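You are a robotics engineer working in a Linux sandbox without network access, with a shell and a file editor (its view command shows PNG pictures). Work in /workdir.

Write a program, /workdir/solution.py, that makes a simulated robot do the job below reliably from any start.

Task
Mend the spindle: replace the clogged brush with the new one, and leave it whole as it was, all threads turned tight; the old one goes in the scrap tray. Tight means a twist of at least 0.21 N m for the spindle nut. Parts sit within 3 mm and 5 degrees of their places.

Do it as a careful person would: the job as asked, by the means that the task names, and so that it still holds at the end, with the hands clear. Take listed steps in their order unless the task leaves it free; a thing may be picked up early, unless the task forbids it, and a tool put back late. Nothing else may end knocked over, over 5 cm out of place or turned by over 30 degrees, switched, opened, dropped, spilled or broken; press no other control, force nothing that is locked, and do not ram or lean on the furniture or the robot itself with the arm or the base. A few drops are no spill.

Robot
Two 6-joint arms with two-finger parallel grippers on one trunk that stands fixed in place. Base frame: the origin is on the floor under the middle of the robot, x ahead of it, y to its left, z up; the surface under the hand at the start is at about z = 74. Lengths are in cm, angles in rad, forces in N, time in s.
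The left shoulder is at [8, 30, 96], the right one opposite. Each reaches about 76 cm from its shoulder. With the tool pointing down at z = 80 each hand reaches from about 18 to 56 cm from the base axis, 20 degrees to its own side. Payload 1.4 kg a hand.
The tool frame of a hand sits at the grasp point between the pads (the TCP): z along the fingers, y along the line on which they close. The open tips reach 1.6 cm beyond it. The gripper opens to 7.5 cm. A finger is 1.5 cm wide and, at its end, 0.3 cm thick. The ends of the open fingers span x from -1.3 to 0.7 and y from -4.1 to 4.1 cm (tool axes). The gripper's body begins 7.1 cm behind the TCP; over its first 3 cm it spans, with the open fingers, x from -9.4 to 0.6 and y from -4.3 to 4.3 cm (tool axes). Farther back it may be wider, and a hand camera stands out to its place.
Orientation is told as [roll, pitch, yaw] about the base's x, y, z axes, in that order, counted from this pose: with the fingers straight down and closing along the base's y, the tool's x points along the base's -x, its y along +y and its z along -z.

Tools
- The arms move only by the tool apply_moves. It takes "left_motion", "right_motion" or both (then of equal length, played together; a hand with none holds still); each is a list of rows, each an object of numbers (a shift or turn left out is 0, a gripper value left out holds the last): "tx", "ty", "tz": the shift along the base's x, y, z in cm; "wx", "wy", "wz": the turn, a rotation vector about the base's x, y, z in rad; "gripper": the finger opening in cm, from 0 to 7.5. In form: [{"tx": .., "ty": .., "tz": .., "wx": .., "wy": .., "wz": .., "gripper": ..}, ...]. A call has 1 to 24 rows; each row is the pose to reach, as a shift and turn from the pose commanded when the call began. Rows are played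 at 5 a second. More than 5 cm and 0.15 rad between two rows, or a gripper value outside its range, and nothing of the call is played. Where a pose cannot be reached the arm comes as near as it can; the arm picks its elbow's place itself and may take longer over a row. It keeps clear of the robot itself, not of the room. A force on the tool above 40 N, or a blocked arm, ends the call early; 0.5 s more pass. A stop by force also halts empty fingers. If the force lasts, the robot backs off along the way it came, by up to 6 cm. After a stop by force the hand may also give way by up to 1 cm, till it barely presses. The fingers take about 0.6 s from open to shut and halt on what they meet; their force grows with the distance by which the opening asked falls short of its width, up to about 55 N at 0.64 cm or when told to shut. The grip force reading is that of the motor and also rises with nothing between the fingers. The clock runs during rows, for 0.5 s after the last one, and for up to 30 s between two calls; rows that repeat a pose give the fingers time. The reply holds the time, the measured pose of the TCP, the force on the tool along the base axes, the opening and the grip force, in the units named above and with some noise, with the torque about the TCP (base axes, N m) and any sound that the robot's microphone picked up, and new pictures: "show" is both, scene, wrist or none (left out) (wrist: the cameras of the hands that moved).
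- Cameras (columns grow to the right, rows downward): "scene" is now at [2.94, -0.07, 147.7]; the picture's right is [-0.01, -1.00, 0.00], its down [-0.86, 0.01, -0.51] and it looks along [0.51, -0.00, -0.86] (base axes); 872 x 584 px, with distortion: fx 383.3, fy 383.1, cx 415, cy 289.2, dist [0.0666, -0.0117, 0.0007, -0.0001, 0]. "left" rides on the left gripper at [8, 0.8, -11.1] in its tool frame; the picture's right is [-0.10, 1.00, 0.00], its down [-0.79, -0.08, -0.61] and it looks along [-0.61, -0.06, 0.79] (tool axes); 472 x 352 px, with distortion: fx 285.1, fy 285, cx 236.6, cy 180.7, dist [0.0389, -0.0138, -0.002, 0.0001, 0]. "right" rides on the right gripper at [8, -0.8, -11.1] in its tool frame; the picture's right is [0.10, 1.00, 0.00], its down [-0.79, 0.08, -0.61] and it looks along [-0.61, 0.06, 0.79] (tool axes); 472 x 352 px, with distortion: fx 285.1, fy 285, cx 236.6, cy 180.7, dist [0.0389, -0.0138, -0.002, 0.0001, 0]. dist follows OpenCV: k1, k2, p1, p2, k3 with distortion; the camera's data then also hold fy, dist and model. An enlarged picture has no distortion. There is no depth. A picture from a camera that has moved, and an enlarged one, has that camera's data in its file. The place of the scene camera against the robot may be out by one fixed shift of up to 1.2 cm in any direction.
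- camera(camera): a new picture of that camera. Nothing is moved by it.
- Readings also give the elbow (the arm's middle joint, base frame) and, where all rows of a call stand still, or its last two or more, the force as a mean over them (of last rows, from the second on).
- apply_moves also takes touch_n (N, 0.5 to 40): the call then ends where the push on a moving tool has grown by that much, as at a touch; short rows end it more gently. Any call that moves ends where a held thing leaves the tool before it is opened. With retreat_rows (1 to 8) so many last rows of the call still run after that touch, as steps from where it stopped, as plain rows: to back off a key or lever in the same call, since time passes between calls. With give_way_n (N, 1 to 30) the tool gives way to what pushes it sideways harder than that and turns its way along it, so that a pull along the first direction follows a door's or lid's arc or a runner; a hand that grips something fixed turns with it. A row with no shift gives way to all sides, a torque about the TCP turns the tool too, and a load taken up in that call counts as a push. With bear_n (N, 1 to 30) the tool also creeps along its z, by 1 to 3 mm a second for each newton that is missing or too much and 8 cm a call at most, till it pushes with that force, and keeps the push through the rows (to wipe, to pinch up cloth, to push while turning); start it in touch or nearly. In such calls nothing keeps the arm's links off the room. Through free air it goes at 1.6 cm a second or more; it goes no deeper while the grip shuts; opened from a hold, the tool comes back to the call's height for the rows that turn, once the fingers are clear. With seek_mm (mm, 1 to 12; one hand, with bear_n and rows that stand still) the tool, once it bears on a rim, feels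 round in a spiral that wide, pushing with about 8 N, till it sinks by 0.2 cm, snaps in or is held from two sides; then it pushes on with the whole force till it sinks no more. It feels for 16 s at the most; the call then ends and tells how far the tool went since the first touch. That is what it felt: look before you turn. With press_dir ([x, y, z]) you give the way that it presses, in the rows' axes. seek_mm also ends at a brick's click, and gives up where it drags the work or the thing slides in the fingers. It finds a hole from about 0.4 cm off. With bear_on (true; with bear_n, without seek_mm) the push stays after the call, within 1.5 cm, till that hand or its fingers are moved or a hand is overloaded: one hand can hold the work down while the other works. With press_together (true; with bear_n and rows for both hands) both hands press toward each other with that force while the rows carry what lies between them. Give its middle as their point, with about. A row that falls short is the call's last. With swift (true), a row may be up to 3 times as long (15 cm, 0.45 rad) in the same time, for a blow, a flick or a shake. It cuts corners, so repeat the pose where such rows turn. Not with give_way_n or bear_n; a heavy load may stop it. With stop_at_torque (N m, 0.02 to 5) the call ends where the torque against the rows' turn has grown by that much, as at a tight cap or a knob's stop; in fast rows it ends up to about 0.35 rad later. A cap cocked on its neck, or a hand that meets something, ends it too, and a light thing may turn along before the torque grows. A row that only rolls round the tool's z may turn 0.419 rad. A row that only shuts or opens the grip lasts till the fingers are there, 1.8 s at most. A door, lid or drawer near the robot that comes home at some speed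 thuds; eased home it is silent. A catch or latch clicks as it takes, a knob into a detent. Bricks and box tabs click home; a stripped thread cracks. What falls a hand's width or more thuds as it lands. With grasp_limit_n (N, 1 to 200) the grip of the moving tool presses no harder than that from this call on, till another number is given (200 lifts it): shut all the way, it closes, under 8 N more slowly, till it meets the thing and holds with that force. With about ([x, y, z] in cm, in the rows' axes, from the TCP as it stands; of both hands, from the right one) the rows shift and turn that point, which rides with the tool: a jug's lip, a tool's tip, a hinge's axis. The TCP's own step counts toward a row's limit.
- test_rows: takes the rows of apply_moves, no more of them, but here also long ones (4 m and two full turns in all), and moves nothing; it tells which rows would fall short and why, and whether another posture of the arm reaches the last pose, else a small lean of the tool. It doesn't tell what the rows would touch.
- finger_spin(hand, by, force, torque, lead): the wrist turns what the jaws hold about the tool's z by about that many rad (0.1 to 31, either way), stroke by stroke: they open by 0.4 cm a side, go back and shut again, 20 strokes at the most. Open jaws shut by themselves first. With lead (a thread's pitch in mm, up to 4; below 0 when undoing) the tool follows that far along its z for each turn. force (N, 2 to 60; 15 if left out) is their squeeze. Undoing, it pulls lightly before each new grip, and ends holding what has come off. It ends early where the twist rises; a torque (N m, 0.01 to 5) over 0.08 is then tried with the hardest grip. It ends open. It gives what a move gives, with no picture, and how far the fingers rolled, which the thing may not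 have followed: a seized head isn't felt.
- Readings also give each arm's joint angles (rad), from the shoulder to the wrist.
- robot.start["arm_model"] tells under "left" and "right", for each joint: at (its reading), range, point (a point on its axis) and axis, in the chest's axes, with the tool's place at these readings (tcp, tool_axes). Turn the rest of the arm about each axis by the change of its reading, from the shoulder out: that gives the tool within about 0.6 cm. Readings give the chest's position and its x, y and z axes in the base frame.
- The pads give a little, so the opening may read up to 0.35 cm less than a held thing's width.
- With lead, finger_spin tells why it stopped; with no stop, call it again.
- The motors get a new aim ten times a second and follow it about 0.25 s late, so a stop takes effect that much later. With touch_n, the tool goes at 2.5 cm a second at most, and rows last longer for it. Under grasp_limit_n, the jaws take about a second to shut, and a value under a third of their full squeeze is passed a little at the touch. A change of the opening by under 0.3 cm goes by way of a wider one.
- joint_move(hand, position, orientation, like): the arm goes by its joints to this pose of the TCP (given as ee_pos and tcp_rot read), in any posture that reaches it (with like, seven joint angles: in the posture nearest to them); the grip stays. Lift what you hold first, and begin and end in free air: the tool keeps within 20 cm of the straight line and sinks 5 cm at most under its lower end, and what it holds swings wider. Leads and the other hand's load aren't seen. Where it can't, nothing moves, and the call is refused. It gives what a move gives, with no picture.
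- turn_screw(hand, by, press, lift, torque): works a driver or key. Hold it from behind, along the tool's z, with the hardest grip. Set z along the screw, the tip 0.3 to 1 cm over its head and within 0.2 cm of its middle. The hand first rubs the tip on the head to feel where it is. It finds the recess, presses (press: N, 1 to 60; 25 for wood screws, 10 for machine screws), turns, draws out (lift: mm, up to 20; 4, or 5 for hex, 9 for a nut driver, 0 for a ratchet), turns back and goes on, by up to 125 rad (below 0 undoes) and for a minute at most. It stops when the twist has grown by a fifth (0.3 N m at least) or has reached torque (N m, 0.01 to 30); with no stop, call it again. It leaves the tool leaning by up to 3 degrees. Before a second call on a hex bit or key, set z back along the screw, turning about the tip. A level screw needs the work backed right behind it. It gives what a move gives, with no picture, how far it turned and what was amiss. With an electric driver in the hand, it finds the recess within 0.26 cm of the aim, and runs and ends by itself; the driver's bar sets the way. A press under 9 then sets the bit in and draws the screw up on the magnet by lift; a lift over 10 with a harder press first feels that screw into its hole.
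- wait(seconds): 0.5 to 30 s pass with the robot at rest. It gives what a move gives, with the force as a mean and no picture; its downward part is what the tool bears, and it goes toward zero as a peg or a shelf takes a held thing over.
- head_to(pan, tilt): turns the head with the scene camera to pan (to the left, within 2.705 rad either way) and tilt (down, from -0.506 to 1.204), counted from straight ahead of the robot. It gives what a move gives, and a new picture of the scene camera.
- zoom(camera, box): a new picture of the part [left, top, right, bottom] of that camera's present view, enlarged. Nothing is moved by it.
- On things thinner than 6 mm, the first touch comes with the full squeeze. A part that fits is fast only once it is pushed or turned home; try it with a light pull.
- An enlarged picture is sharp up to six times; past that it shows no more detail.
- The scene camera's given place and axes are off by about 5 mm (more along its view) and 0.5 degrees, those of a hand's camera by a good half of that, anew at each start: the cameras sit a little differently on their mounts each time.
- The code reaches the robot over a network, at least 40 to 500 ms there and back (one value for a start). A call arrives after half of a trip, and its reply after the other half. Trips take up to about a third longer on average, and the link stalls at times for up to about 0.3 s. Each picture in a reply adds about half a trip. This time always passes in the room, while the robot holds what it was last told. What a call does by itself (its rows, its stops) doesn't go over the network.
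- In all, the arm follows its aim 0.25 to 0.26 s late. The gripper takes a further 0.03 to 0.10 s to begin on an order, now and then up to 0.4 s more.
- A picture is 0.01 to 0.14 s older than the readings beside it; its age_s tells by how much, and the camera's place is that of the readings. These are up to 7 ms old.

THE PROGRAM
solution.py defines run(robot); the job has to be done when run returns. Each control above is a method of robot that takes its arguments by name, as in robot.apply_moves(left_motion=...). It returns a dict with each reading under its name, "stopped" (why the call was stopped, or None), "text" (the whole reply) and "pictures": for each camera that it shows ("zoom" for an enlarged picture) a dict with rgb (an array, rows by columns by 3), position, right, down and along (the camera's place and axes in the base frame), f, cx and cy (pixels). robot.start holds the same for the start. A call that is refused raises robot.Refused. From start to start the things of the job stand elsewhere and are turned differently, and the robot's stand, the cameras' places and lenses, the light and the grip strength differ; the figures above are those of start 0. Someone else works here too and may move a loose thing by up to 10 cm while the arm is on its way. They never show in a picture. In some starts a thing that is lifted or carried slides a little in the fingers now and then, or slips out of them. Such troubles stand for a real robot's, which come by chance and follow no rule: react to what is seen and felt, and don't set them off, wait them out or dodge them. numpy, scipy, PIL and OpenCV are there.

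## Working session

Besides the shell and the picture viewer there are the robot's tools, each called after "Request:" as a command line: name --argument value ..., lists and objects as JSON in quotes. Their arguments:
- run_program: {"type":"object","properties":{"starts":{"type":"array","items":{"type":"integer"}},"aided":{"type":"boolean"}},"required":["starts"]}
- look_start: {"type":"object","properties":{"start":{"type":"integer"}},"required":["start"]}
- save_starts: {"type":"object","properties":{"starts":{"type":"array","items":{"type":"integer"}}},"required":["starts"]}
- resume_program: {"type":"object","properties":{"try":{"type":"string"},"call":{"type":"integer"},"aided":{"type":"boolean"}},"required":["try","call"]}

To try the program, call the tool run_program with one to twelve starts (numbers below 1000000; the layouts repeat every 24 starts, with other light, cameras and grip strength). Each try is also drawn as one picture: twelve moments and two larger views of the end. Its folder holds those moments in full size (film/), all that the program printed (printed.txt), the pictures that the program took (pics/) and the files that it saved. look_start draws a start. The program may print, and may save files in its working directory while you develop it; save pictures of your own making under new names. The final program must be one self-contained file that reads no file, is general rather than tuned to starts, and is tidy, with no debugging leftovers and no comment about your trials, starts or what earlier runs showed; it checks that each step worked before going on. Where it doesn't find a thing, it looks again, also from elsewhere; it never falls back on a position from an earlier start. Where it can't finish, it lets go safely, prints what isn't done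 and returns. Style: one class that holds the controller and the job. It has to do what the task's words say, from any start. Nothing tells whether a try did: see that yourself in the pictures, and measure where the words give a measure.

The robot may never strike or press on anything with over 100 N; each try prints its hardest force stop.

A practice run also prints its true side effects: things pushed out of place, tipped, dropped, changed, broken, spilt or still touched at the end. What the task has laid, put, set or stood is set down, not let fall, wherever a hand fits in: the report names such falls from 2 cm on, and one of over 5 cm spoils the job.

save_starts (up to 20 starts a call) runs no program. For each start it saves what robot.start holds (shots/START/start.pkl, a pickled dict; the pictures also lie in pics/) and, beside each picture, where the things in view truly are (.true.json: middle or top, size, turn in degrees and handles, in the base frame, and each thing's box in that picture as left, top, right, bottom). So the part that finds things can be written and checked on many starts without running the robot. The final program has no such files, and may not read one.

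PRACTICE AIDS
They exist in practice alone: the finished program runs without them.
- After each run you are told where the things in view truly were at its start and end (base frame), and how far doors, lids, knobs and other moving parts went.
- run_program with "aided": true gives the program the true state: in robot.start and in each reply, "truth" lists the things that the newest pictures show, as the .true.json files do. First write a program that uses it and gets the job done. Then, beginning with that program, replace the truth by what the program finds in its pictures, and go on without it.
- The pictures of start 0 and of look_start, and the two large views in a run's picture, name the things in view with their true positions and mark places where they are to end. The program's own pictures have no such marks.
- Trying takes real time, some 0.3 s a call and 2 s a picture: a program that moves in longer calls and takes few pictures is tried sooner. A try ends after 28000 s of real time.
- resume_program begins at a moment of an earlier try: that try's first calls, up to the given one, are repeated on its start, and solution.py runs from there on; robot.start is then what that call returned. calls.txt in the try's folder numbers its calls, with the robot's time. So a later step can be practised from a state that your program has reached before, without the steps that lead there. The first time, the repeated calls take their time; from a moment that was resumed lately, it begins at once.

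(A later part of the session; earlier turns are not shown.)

```bash
cd /workdir && cat dev/mock.py dev/e7.py dev/util.py
```

```text
# planning-only mock: ideal arms, vision replaced by belief.  usage: mock.py starts...
import sys; sys.path.insert(0,'/workdir/dev')
from t2 import und
from util import *
import time, lay, traceback
exec(''.join(open(f).read() for f in sorted(glob.glob('/workdir/src/[a-y]_*.py'))))
class Fake:
    class Refused(Exception): pass
    def __init__(s,i):
        s.start=pickle.load(open(f'/workdir/shots/{i}/start.pkl','rb')); s.t=0; s.path=[]
        s.T={h:pose(s.start[h+'_ee_pos'],about(2,s.start[h+'_tcp_rot'][2])@about(1,s.start[h+'_tcp_rot'][1])@about(0,s.start[h+'_tcp_rot'][0])@FINGERS_DOWN) for h in('left','right')}; s.w=dict(left=7.5,right=7.5)
    def apply_moves(s,left_motion=None,right_motion=None,swift=False,**k):
        h='left' if left_motion else 'right'; rows=left_motion or right_motion; assert 1<=len(rows)<=24
        P=[s.T[h]]+[twisted(s.T[h],np.array([r[k] for k in 'tx ty tz wx wy wz'.split()])) for r in rows]
        for a,b in zip(P,P[1:]):
            d=twist_between(a,b); m=3 if swift else 1
            assert np.linalg.norm(d[:3])<=5*m and np.linalg.norm(d[3:])<=.15*m,d
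        arm=[a for a in s.job.arms if a.name==h][0]; sl=posture(arm.base,np.array(P[1:])).slack.min()
        if sl<0: s.notes.append('slack %.2f in %s'%(sl,sys._getframe(4).f_code.co_name))
        s.T[h]=P[-1]; s.t+=.2*len(rows)+.8; s.path+=[(h,p,arm.held and arm.held.name) for p in P[1:]]
        if 'gripper' in rows[0]: s.w[h]=max(rows[0]['gripper'],2.7)
        e=Rotation.from_matrix(P[-1][:3,:3]@FINGERS_DOWN).as_euler('xyz')
        return {h+'_ee_pos':P[-1][:3,3],h+'_tcp_rot':e,h+'_grip_width':s.w[h],h+'_wrist_torque':[0,0,.5],'stopped':None}
class Mock(SpindleJob):
    def learn_mount(s,arm): arm.mount_known=True
    def hand_view(s,arm,*a,**k): return SimpleNamespace(tool=s.tool(arm),reading=s.reading(arm),covered=np.zeros((2,2),np.uint8),pose=np.eye(4),f=1,centre=np.zeros(2))
    def sight_spindle(s,arm,view,but=None): add_sighting(arm,view.reading,np.eye(6)*100,np.zeros(6)); return SimpleNamespace(now=s.spindle)
    def find_loose(s,*a): pass
    def find_tray(s,*a): pass
    def inspect_grip(s,*a): pass
    def feels(s,*a): return True
    def height_over_seat(s,arm,thing,expected=0): return 0.
    def set_down(s,arm,place,site,*a,**k):
        s.robot.notes.append('%s %s->%s %s t%.0f'%(arm.name[0].upper(),arm.held.name.split()[-1 if 'brush' not in arm.held.name else 0],place,(site.point-s.spindle[:3,3])[:2].round(),lean(s.tool(arm))/DEG)); super().set_down(arm,place,site,*a,**k)
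    def slide_on(s,arm):
        s.robot.notes.append('%s %s->shaft t%.0f'%(arm.name[0].upper(),arm.held.name.split()[-1 if 'brush' not in arm.held.name else 0],lean(s.tool(arm))/DEG)); super().slide_on(arm)
    def survey(s):
        for arm in s.arms: s.park(arm)
        if s.spindle is not None: return
        v=make_view(und(s.robot.start['pictures']['scene']),camera_pose(s.robot.start['pictures']['scene']))
        s.flat=table_map(v); s.leaflet=find_leaflet(s.flat); d=lay.truth(s.i)
        for k,x in lay.truth((s.i+24)%48 if (s.i+24)%48<40 else s.i).items(): d.setdefault(k,x)
        g=lambda n:np.r_[d[n]['centre'][:2],74]
        s.spindle=pose(g('spindle nut')); s.tray=pose(g('scrap tray'),about(2,d['scrap tray']['yaw']*DEG)); s.new.pose=pose(g('new brush'))
def mock(i):
    r=Fake(i); r.notes=[]; j=r.job=Mock(r); j.i=i; t=time.time()
    try:
        j.survey()
        while j.step(): pass
        j.survey()
    except Setback as e: r.notes.append('SETBACK %s in %s'%(e,[f.name for f in traceback.extract_tb(e.__traceback__)][2:]))
    return r,time.time()-t
if __name__=='__main__':
    _p=print; print=lambda *a:None
    for i in map(int,sys.argv[1:]):
        r,t=mock(i); _p(i,'cpu %.0f sim %.0f'%(t,r.t),' | '.join(r.notes),flush=True)
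def exp(r):
    j = SpindleJob(r); rng = np.random.default_rng(int(abs(r.start['left_ee_pos'][0]*1000+r.start['right_ee_pos'][1]*77)))
    for arm in j.arms: j.learn_mount(arm)
    j.survey(); LOG[-1]['tag'] = 'survey0'
    def drop(arm):
        thing = arm.held
        for _ in range(300):
            spot = j.spindle[:3, 3] + np.r_[rng.uniform(-10, 8), rng.uniform(-20, 20), 0]
            if np.linalg.norm(spot - j.spindle[:3, 3]) < (8 if thing is j.nut else 12): continue
            goal = hand_over(spot + UP * rng.uniform(7, 15), j.heading_to(arm, spot) + rng.uniform(-1.3, 1.3), rng.uniform(-50, 70) * DEG)
            if j.slack(arm, goal) > 0.05 and j.gaps(goal, j.riders(arm, 7.5)).min() > 1 and j.headroom(goal, hand_balls(7.5)) > 2:
                try: j.travel(arm, goal); break
                except Setback as e: dprint('setback', e); 
                if not j.feels(arm, thing): break
        j.open_hand(arm, 7.5); thing.place = 'lost'; thing.pose = None
    for thing in j.parts:
        try:
            if thing is j.nut:
                arm = j.way_station(thing, 'spindle')[0].arm; j.unscrew(arm)
            else:
                p = j.plan(thing, j.site_of(thing)); arm = p.arm; j.take(arm, thing, p.grip)
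            drop(arm)
        except Setback as e:
            dprint('setback', e); j.open_hand(arm, 7.5); thing.place = 'lost'; j.glide(arm, shifted(j.tool(arm), UP * 5))
    j.survey(); LOG[-1]['tag'] = 'survey1'
    T = {t.name: truth(t.name) for t in j.parts}
    for n, t in T.items(): print(n, t and (t['centre'], t['yaw'], t['tilt']))
    for n, t in T.items():
        if t: j.head_view(np.array(t['centre']), 18); LOG[-1]['tag'] = 'head ' + n
    def look(arm, goal, point, width, tag):
        j.travel(arm, goal, 7.5, rest=2); v = j.hand_view(arm, point, width); LOG[-1]['tag'] = tag; LOG[-1]['view'] = (v.pose, v.tool)
    for arm in j.arms:
        j.ready(arm)
        for n, t in T.items():
            if not t: continue
            c = np.array(t['centre'])
            if (c[1] > j.spindle[1, 3]) != (arm.name == 'left'): continue
            for up, width in ((15, 60), (6, 16)):
                for aside in (0, .5, -.5, 1, -1):
                    goal = hand_over(c + UP * up, j.heading_to(arm, c) + aside, 15 * DEG)
                    if j.slack(arm, goal) > 0.03 and j.gaps(goal, hand_balls(7.5)).min() > 1:
                        try: look(arm, goal, c, width, 'hand%d %s' % (up, n))
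                        except Setback as e: dprint('setback', e)
                        break
    LOG[-1]['job'] = dict(spindle=j.spindle, tray=j.tray, leaflet=j.leaflet and vars(j.leaflet))
def run(robot): dev_run(robot, exp)
import pickle,cv2,numpy as np,glob,sys
np.set_printoptions(precision=3,suppress=True,linewidth=200)
def load(run):
    d=glob.glob(f'/workdir/runs/{int(run):03d}_*')[0]
    return pickle.load(open(d+'/log.pkl','rb'))
def pics(log,cam=None):
    out=[]
    for i,e in enumerate(log):
        for c,p in e['pics'].items():
            name=e['kw'].get('camera',c)
            if cam is None or name==cam or (cam=='hand' and name!='scene'): out.append((i,e,p))
    return out
def montage(ims,cols,path,scale=1,labels=None):
    h=max(i.shape[0] for i in ims); w=max(i.shape[1] for i in ims)
    rows=(len(ims)+cols-1)//cols
    M=np.zeros((rows*h,cols*w,3),np.uint8)
    for k,i in enumerate(ims):
        i=np.ascontiguousarray(i).copy()
        cv2.putText(i,str(labels[k] if labels else k),(4,18),0,0.6,(255,255,0),2)
        M[k//cols*h:k//cols*h+i.shape[0],k%cols*w:k%cols*w+i.shape[1]]=i
    if scale!=1: M=cv2.resize(M,None,fx=scale,fy=scale,interpolation=cv2.INTER_AREA)
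    cv2.imwrite(path,M[:,:,::-1])
import json
def jpic(path):
    p=json.load(open(path.replace('.png','.json'))); p={k:(np.array(v) if isinstance(v,list) else v) for k,v in p.items()}
    p['rgb']=cv2.imread(path)[:,:,::-1].copy(); return p
def camR(p):
    M=np.array([p['right'],p['down'],p['along']]).T
    u,s,v=np.linalg.svd(M); return u@v
def ray(p,u,v): return camR(p)@np.array([(u-p['cx'])/p['f'],(v-p['cy'])/p['f'],1])
def onz(p,u,v,z):
    d=ray(p,u,v); return p['position']+d*(z-p['position'][2])/d[2]
def proj(p,X):
    c=(np.asarray(X)-p['position'])@camR(p); return c[...,:2]/c[...,2:]*p['f']+[p['cx'],p['cy']]
def rundir(run):
    r,_,st=str(run).partition(':')
    return sorted(glob.glob(f'/workdir/runs/{int(r):03d}_start'+(st or '*')))[0]
def load2(run,decode=True):
    D=pickle.load(open(rundir(run)+'/log.pkl','rb'))
    for e in D['log'] if decode else ():
        for p in e['pics'].values(): p['rgb']=cv2.imdecode(p['rgb'],1)
    return D
def overlay(D,k,raw=False):
    f=D['fits'][k]; p=list(D['log'][f['pic']]['pics'].values())[0]; im=p['rgb'].copy()
    if not raw:
        c=np.unpackbits(f['covered'])[:im.shape[0]*im.shape[1]].reshape(im.shape[:2])>0
        im[c]=im[c]//2+np.array([40,0,40],np.uint8)
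        for a,ww in zip(f['px'],f['w']): cv2.circle(im,tuple(np.round(a*8).astype(int)),8,(0,255,0) if ww>.3 else (255,0,255),-1,8,3)
    return cv2.resize(im,(472,351),interpolation=cv2.INTER_AREA)
```

```bash
cd /workdir && ls /tmp/src_v2 && grep -n "def gaps" -A32 /tmp/src_v2/f_control.py; grep -n "def find_loose" -A40 /tmp/src_v2/g_seeing.py; grep -n "def height_over_seat" -A18 /tmp/src_v2/g_seeing.py; grep -n "part(\"" /tmp/src_v2/f_control.py; cat dev/t2.py | head -30; cat dev/lay.py; cat dev/d15.py dev/t15.py
```

```text
a_geometry.py
b_shapes.py
c_vision.py
d_arm.py
e_survey.py
f_control.py
g_seeing.py
h_steps.py
107:    def gaps(self, tools, balls, taking=None):
108-        """Least distance of balls that ride on the tool from each thing in the room."""
109-        points = balls[:, :3] @ np.swapaxes(tools[..., :3, :3], -1, -2) + tools[..., None, :3, 3]
110-        height = points[..., 2] - TABLE
111-
112-        def post(frame, radius, top):
113-            return np.maximum(np.linalg.norm(points[..., :2] - frame[:2, 3], axis=-1) - radius, height - top)
114-
115-        def box(frame, body):
116-            return (abs(carry(inverse(frame), points)[..., :2]) - body.plate[:2]).max(-1)
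117-
118-        others = [each for each in self.parts if each is not taking]
119-        column = [(4.0, 6.8), (2.0, 9.2), (0.6, SHAFT_TIP)]
120-        column += [(each.width / 2, each.seat + each.height) for each in others if each.place == "spindle"]
121-        gaps = [np.maximum(points[..., 0] - STAND_EDGE, points[..., 2] - STAND_TOP),
122-                np.maximum(box(self.spindle, SPINDLE), height - 1.6),
123-                np.min([post(self.spindle, *level) for level in column], axis=0)]
124-        gaps += [post(each.pose, each.width / 2, each.pose[2, 3] - TABLE + each.height)
125-                 for each in others if each.place in ("table", "tray") and each.pose is not None]
126-        if self.tray is not None:
127-            gaps.append(np.maximum(abs(box(self.tray, TRAY_SHAPE) + 0.15) - 0.15, height - 3.2))
128-        if self.leaflet is not None:
129-            local = carry(inverse(self.leaflet.pose), points)
130-            face = height * np.sin(LEAFLET_LEAN) - (local[..., 0] + 0.7) * np.cos(LEAFLET_LEAN)
131-            gaps.append(np.max([face, height - 27, abs(local[..., 1]) - self.leaflet.half], axis=0))
132-        return np.stack([(gap - balls[:, 3]).min(-1) for gap in gaps], axis=-1)
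133-
134-    def headroom(self, tools, balls):
135-        """Least height of balls that ride on the tool above the table."""
136-        return (tools[..., 2, :3] @ balls[:, :3].T - balls[:, 3]).min(-1) + tools[..., 2, 3] - TABLE
137-
138-    def slack(self, arm, tools):
139-        return posture(arm.base, reading_for(arm, tools)).slack
83:    def find_loose(self, arm, thing):
84-        """Find a standing part under the open hand."""
85-        view = self.hand_view(arm, carry(thing.pose, [0, 0, thing.height / 2]), thing.width + 7)
86-        found = fit_shape(view, thing.shape, thing.pose, spread([0.6, 0.6, 0.12], 0.5 * DEG), thing.pose[:3, 3])
87-        if found.support < 0.55:
88-            raise Setback(f"the {thing.name} is not where it was")
89-        thing.pose = pose(found.pose[:3, 3])
90-
91-    def find_tray(self, arm):
92-        view = self.hand_view(arm, self.tray[:3, 3], 28)
93-        view = without(view, cylinder(view.tool @ arm.grip, arm.held.width / 2 + 0.3, 0, arm.held.height))
94-        prior = spread([0.7, 0.7, 0.15], [0.3 * DEG, 0.3 * DEG, 3 * DEG])
95-        found = max((fit_shape(view, TRAY_SHAPE, self.tray @ pose([0, 0, 0], about(2, turn)), prior, self.tray[:3, 3])
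96-                     for turn in (0, np.pi / 2)), key=lambda each: each.support)
97-        if found.support < 0.5:
98-            raise Setback("the scrap tray is not where it was")
99-        self.tray = pose(found.pose[:3, 3], about(2, np.arctan2(found.pose[1, 0], found.pose[0, 0])))
100-
101-    def inspect_grip(self, arm):
102-        """See how the held part lies between the fingers."""
103-        thing = arm.held
104-        if not self.feels(arm, thing):
105-            raise Setback(f"the {thing.name} has left the fingers")
106-        view = self.hand_view(arm, carry(self.tool(arm) @ arm.grip, [0, 0, thing.height / 2]), thing.width + 5)
107-        axes = block_diag(view.tool[:3, :3], view.tool[:3, :3])
108-        prior = axes @ spread([0.35, 0.06, 0.35], [1 * DEG, 5 * DEG, 1 * DEG]) @ axes.T
109-        found = fit_shape(view, thing.shape, view.tool @ arm.grip, prior, carry(view.tool, FINGERTIP))
110-        if found.support < 0.45:
111-            raise Setback(f"the {thing.name} does not lie in the fingers as it should")
112-        arm.grip = inverse(view.tool) @ found.pose
113-
114-    def height_over_seat(self, arm, thing, expected=0.0):
115-        """Look at the spindle and tell how high a part on its shaft is above its seat."""
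116-        view = self.hand_view(arm, self.shaft_point(thing.seat - 1), 17)
117-        frame = shifted(self.spindle, UP * (thing.seat + expected))
118-        rest = without(view, cylinder(frame, thing.width / 2 + 0.2, -0.3, thing.height + 0.4))
119-        seen = self.sight_spindle(arm, rest, but=thing)
120-        if seen is None:
121-            raise Setback("the hand's camera did not find the spindle")
122-        frame = seen.pose @ pose([0, 0, thing.seat + expected])
123-        found = fit_shape(view, thing.shape, frame, spread([0.02, 0.02, 0.35], 0.7 * DEG), frame[:3, 3])
114:    def height_over_seat(self, arm, thing, expected=0.0):
115-        """Look at the spindle and tell how high a part on its shaft is above its seat."""
116-        view = self.hand_view(arm, self.shaft_point(thing.seat - 1), 17)
117-        frame = shifted(self.spindle, UP * (thing.seat + expected))
118-        rest = without(view, cylinder(frame, thing.width / 2 + 0.2, -0.3, thing.height + 0.4))
119-        seen = self.sight_spindle(arm, rest, but=thing)
120-        if seen is None:
121-            raise Setback("the hand's camera did not find the spindle")
122-        frame = seen.pose @ pose([0, 0, thing.seat + expected])
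123-        found = fit_shape(view, thing.shape, frame, spread([0.02, 0.02, 0.35], 0.7 * DEG), frame[:3, 3])
124-        if found.support < 0.45:
125-            raise Setback(f"the {thing.name} is not seen on the shaft")
126-        return expected + found.twist[2]
127-
128-    def survey(self):
129-        """With both arms out of the way, find the spindle, the tray and the new brush."""
130-        for arm in self.arms:
131-            self.park(arm)
132-        self.head = self.call("head_to", pan=0.0, tilt=1.05)["pictures"]["scene"]
26:        self.nut = part("spindle nut", NUT_SHAPE, 2.75, 1.6, 14.3, 0.4)
27:        self.flange = part("clamp flange", FLANGE_SHAPE, 4.1, 1.1, 13.2, 0.2)
28:        self.old = part("clogged brush", BRUSH_SHAPE, 5.43, 4.0, 9.2, 1.2)
29:        self.new = part("new brush", BRUSH_SHAPE, 5.43, 4.0, 9.2, 1.2, place="table")
from vt import *
# finger outline model from all start pictures
from scipy.optimize import least_squares
def und(p):
    K=np.array([[p['f'],0,p['cx']],[0,p['fy'],p['cy']],[0,0,1]]); K2=K.copy(); K2[1,1]=p['f']
    q=dict(p); q['rgb']=cv2.undistort(p['rgb'],K,p['dist'],None,K2); return q
ims=[]
def fingers(m,half):
    P=[];T=[]
    for s in (-1,1):
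        pts=[(m[0],half,-1.5),(m[1],half,1.3),(m[1]+.3,half,m[2]),(.3,half,m[2]),(.5,half+m[3],1.45),(.6,half+m[4],.2),(.6,half+m[5],-.3),(.6,half+m[6],-2.5)]
        pts=np.array(pts)*[1,s,1]
        for a,b,n in ((0,1,10),(2,3,5),(4,5,8),(6,7,10)):
            t=(np.arange(n)[:,None]+.5)/n; d=pts[b]-pts[a]
            P.append(pts[a]+t*d); T.append(np.tile(d/np.linalg.norm(d),(n,1)))
    return np.vstack(P),np.vstack(T)
if __name__=='__main__':
  m=np.array([-3.2,-.65,1.6,.18,.4,.55,1.5])
  for i,h in ((0,'right'),(1,'right'),(2,'left'),(3,'left')):
    s=pickle.load(open(f'shots/{i}/start.pkl','rb')); v=V(und(s['pictures'][h])); T=tool(s,h)
    print(carry(inverse(T),v.pose[:3,3]))
    im=cv2.resize(v.rgb,None,fx=3,fy=3,interpolation=cv2.INTER_CUBIC)
    for a in project(v,carry(T,fingers(m,3.75)[0])): cv2.circle(im,tuple(np.round((a+.5)*3-.5).astype(int)),2,(0,255,0),-1)
    ims.append(im[340:760,280:1180])
  montage(ims,2,'view/a.png')
import json,glob,numpy as np
def truth(i):
    d={}
    for f in glob.glob(f'/workdir/shots/{i}/pics/*.true.json'):
        for t in json.load(open(f))['things']: d[t['name']]=t
    return d
if __name__=='__main__':
  for i in range(24):
    d=truth(i)
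    for j in (i+24,):
        for k,v in truth(j).items(): d.setdefault(k,v)
    g=lambda n:(d[n]['centre'][:2],d[n]['yaw']) if n in d else None
    S=np.array(d['spindle nut']['centre'][:2]) if 'spindle nut' in d else None
    r=lambda n:'L%.0f R%.0f'%tuple(np.hypot(*(np.array(d[n]['centre'][:2])-[6,y])) for y in (30,-30)) if n in d else ''
    print(i,'S',S,r('spindle nut'),'| brush',g('new brush'),r('new brush'),'| tray',g('scrap tray'),r('scrap tray'),'| leaf',g('leaflet'),d['leaflet']['size'] if 'leaflet' in d else '')
# loads tagged views of a drop run, cached
import sys; sys.path.insert(0,'/workdir/dev')
from util import *
import os
exec(''.join(open(f).read() for f in sorted(glob.glob('/workdir/src/[a-y]_*.py'))))
def data(run,s):
    c=f'/tmp/d{run}_{s}.pkl'
    if not os.path.exists(c):
        D=load2(f'{run}:{s}'); out=[]; L=D['log']
        for i,e in enumerate(L):
            t=e.get('tag')
            if t=='survey0': out.append(dict(tag='spindle',pic=list(e['pics'].values())[0],truth=e['truth'],cam='scene')); e=L[i-1]
            if t and e['pics']:
                cam=e['kw']['camera']
                out.append(dict(tag=t,pic=list(e['pics'].values())[0],truth=e['truth'],view=e.get('view'),cam=cam,w=e.get(cam+'_grip_width')))
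        pickle.dump((out,L[-1].get('job')),open(c,'wb'))
    return pickle.load(open(c,'rb'))
def V(o):
    if o.get('view') is None: return make_view(o["pic"],camera_pose(o["pic"]),o.get("mat"))
    v=make_view(o["pic"],o["view"][0],o.get("mat")); v.tool=o['view'][1]
    v=without(v,*[carry(v.tool,b) for b in hand_blocks(o["w"])])
    return v
def tr(o,name):
    x=[t for t in o['truth'] if t['name']==name]; return x[0] if x else None
STARTS=(12,14,16,17,18,20,21,22,23)
def prep(run,s):
    O,job=data(run,s); o=[o for o in O if o['tag']=='survey0'][0]
    ref={'scene':mat_tone(V(o),(abs(MAP_X-36)<14)&(abs(MAP_Y)<26))}; o['mat']=ref['scene']; fl=colour_map(V(o))
    for o in O:
        if o['cam'] not in ref: ref[o['cam']]=mat_tone(V(o),fl.masks['mat'])
        o['mat']=ref[o['cam']]
    return O,job,fl
def P(name):
    sh,w,h,c,u={'spindle nut':(NUT_SHAPE,2.75,1.6,'grey',NUT_UNDERSIDE),'clamp flange':(FLANGE_SHAPE,4.1,1.1,'blue',None),'clogged brush':(BRUSH_SHAPE,5.43,4,'dark',None),'new brush':(BRUSH_SHAPE,5.43,4,'red',None)}[name]
    return SimpleNamespace(name=name,shape=sh,width=w,height=h,colour=c,underside=u)
from d15 import *
import time
_fs=fit_shape; SUP=[]
def fit_shape(*a):
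    r=_fs(*a); SUP.append('%.2f'%r.support); return r
_fl=fit_silhouette
def fit_silhouette(*a):
    r=_fl(*a); SUP.append('s%.2f/%.0f'%(r.support,r.gain/100)); return r
import d15; d15.fit_shape=fit_shape; d15.fit_silhouette=fit_silhouette
rng=np.random.default_rng(0)
for s in map(int,sys.argv[3:]):
    O,job,fl=prep(int(sys.argv[1]),s)
    for o in O:
        if not any(o['tag'].startswith(x) for x in sys.argv[2].split(',')): continue
        n=o['tag'].split(' ',1)[1]; x=tr(o,n)
        if not x: continue
        th=P(n); SUP.clear(); t=time.time()
        r=recognise(V(o),th,np.r_[x['centre'][:2]+rng.normal(size=2)*.5,74])
        print(s,o['tag'][:12],'true tilt',x['tilt'],'yaw',x['yaw'],'|',None if r is None else ('tilt %.0f az %.0f'%(np.arccos(r[2,2])/DEG,np.arctan2(r[1,2],r[0,2])/DEG),(middle_of(th,r)-x['centre']).round(1).tolist()),' '.join(SUP),'%.1fs'%(time.time()-t),flush=True)
```

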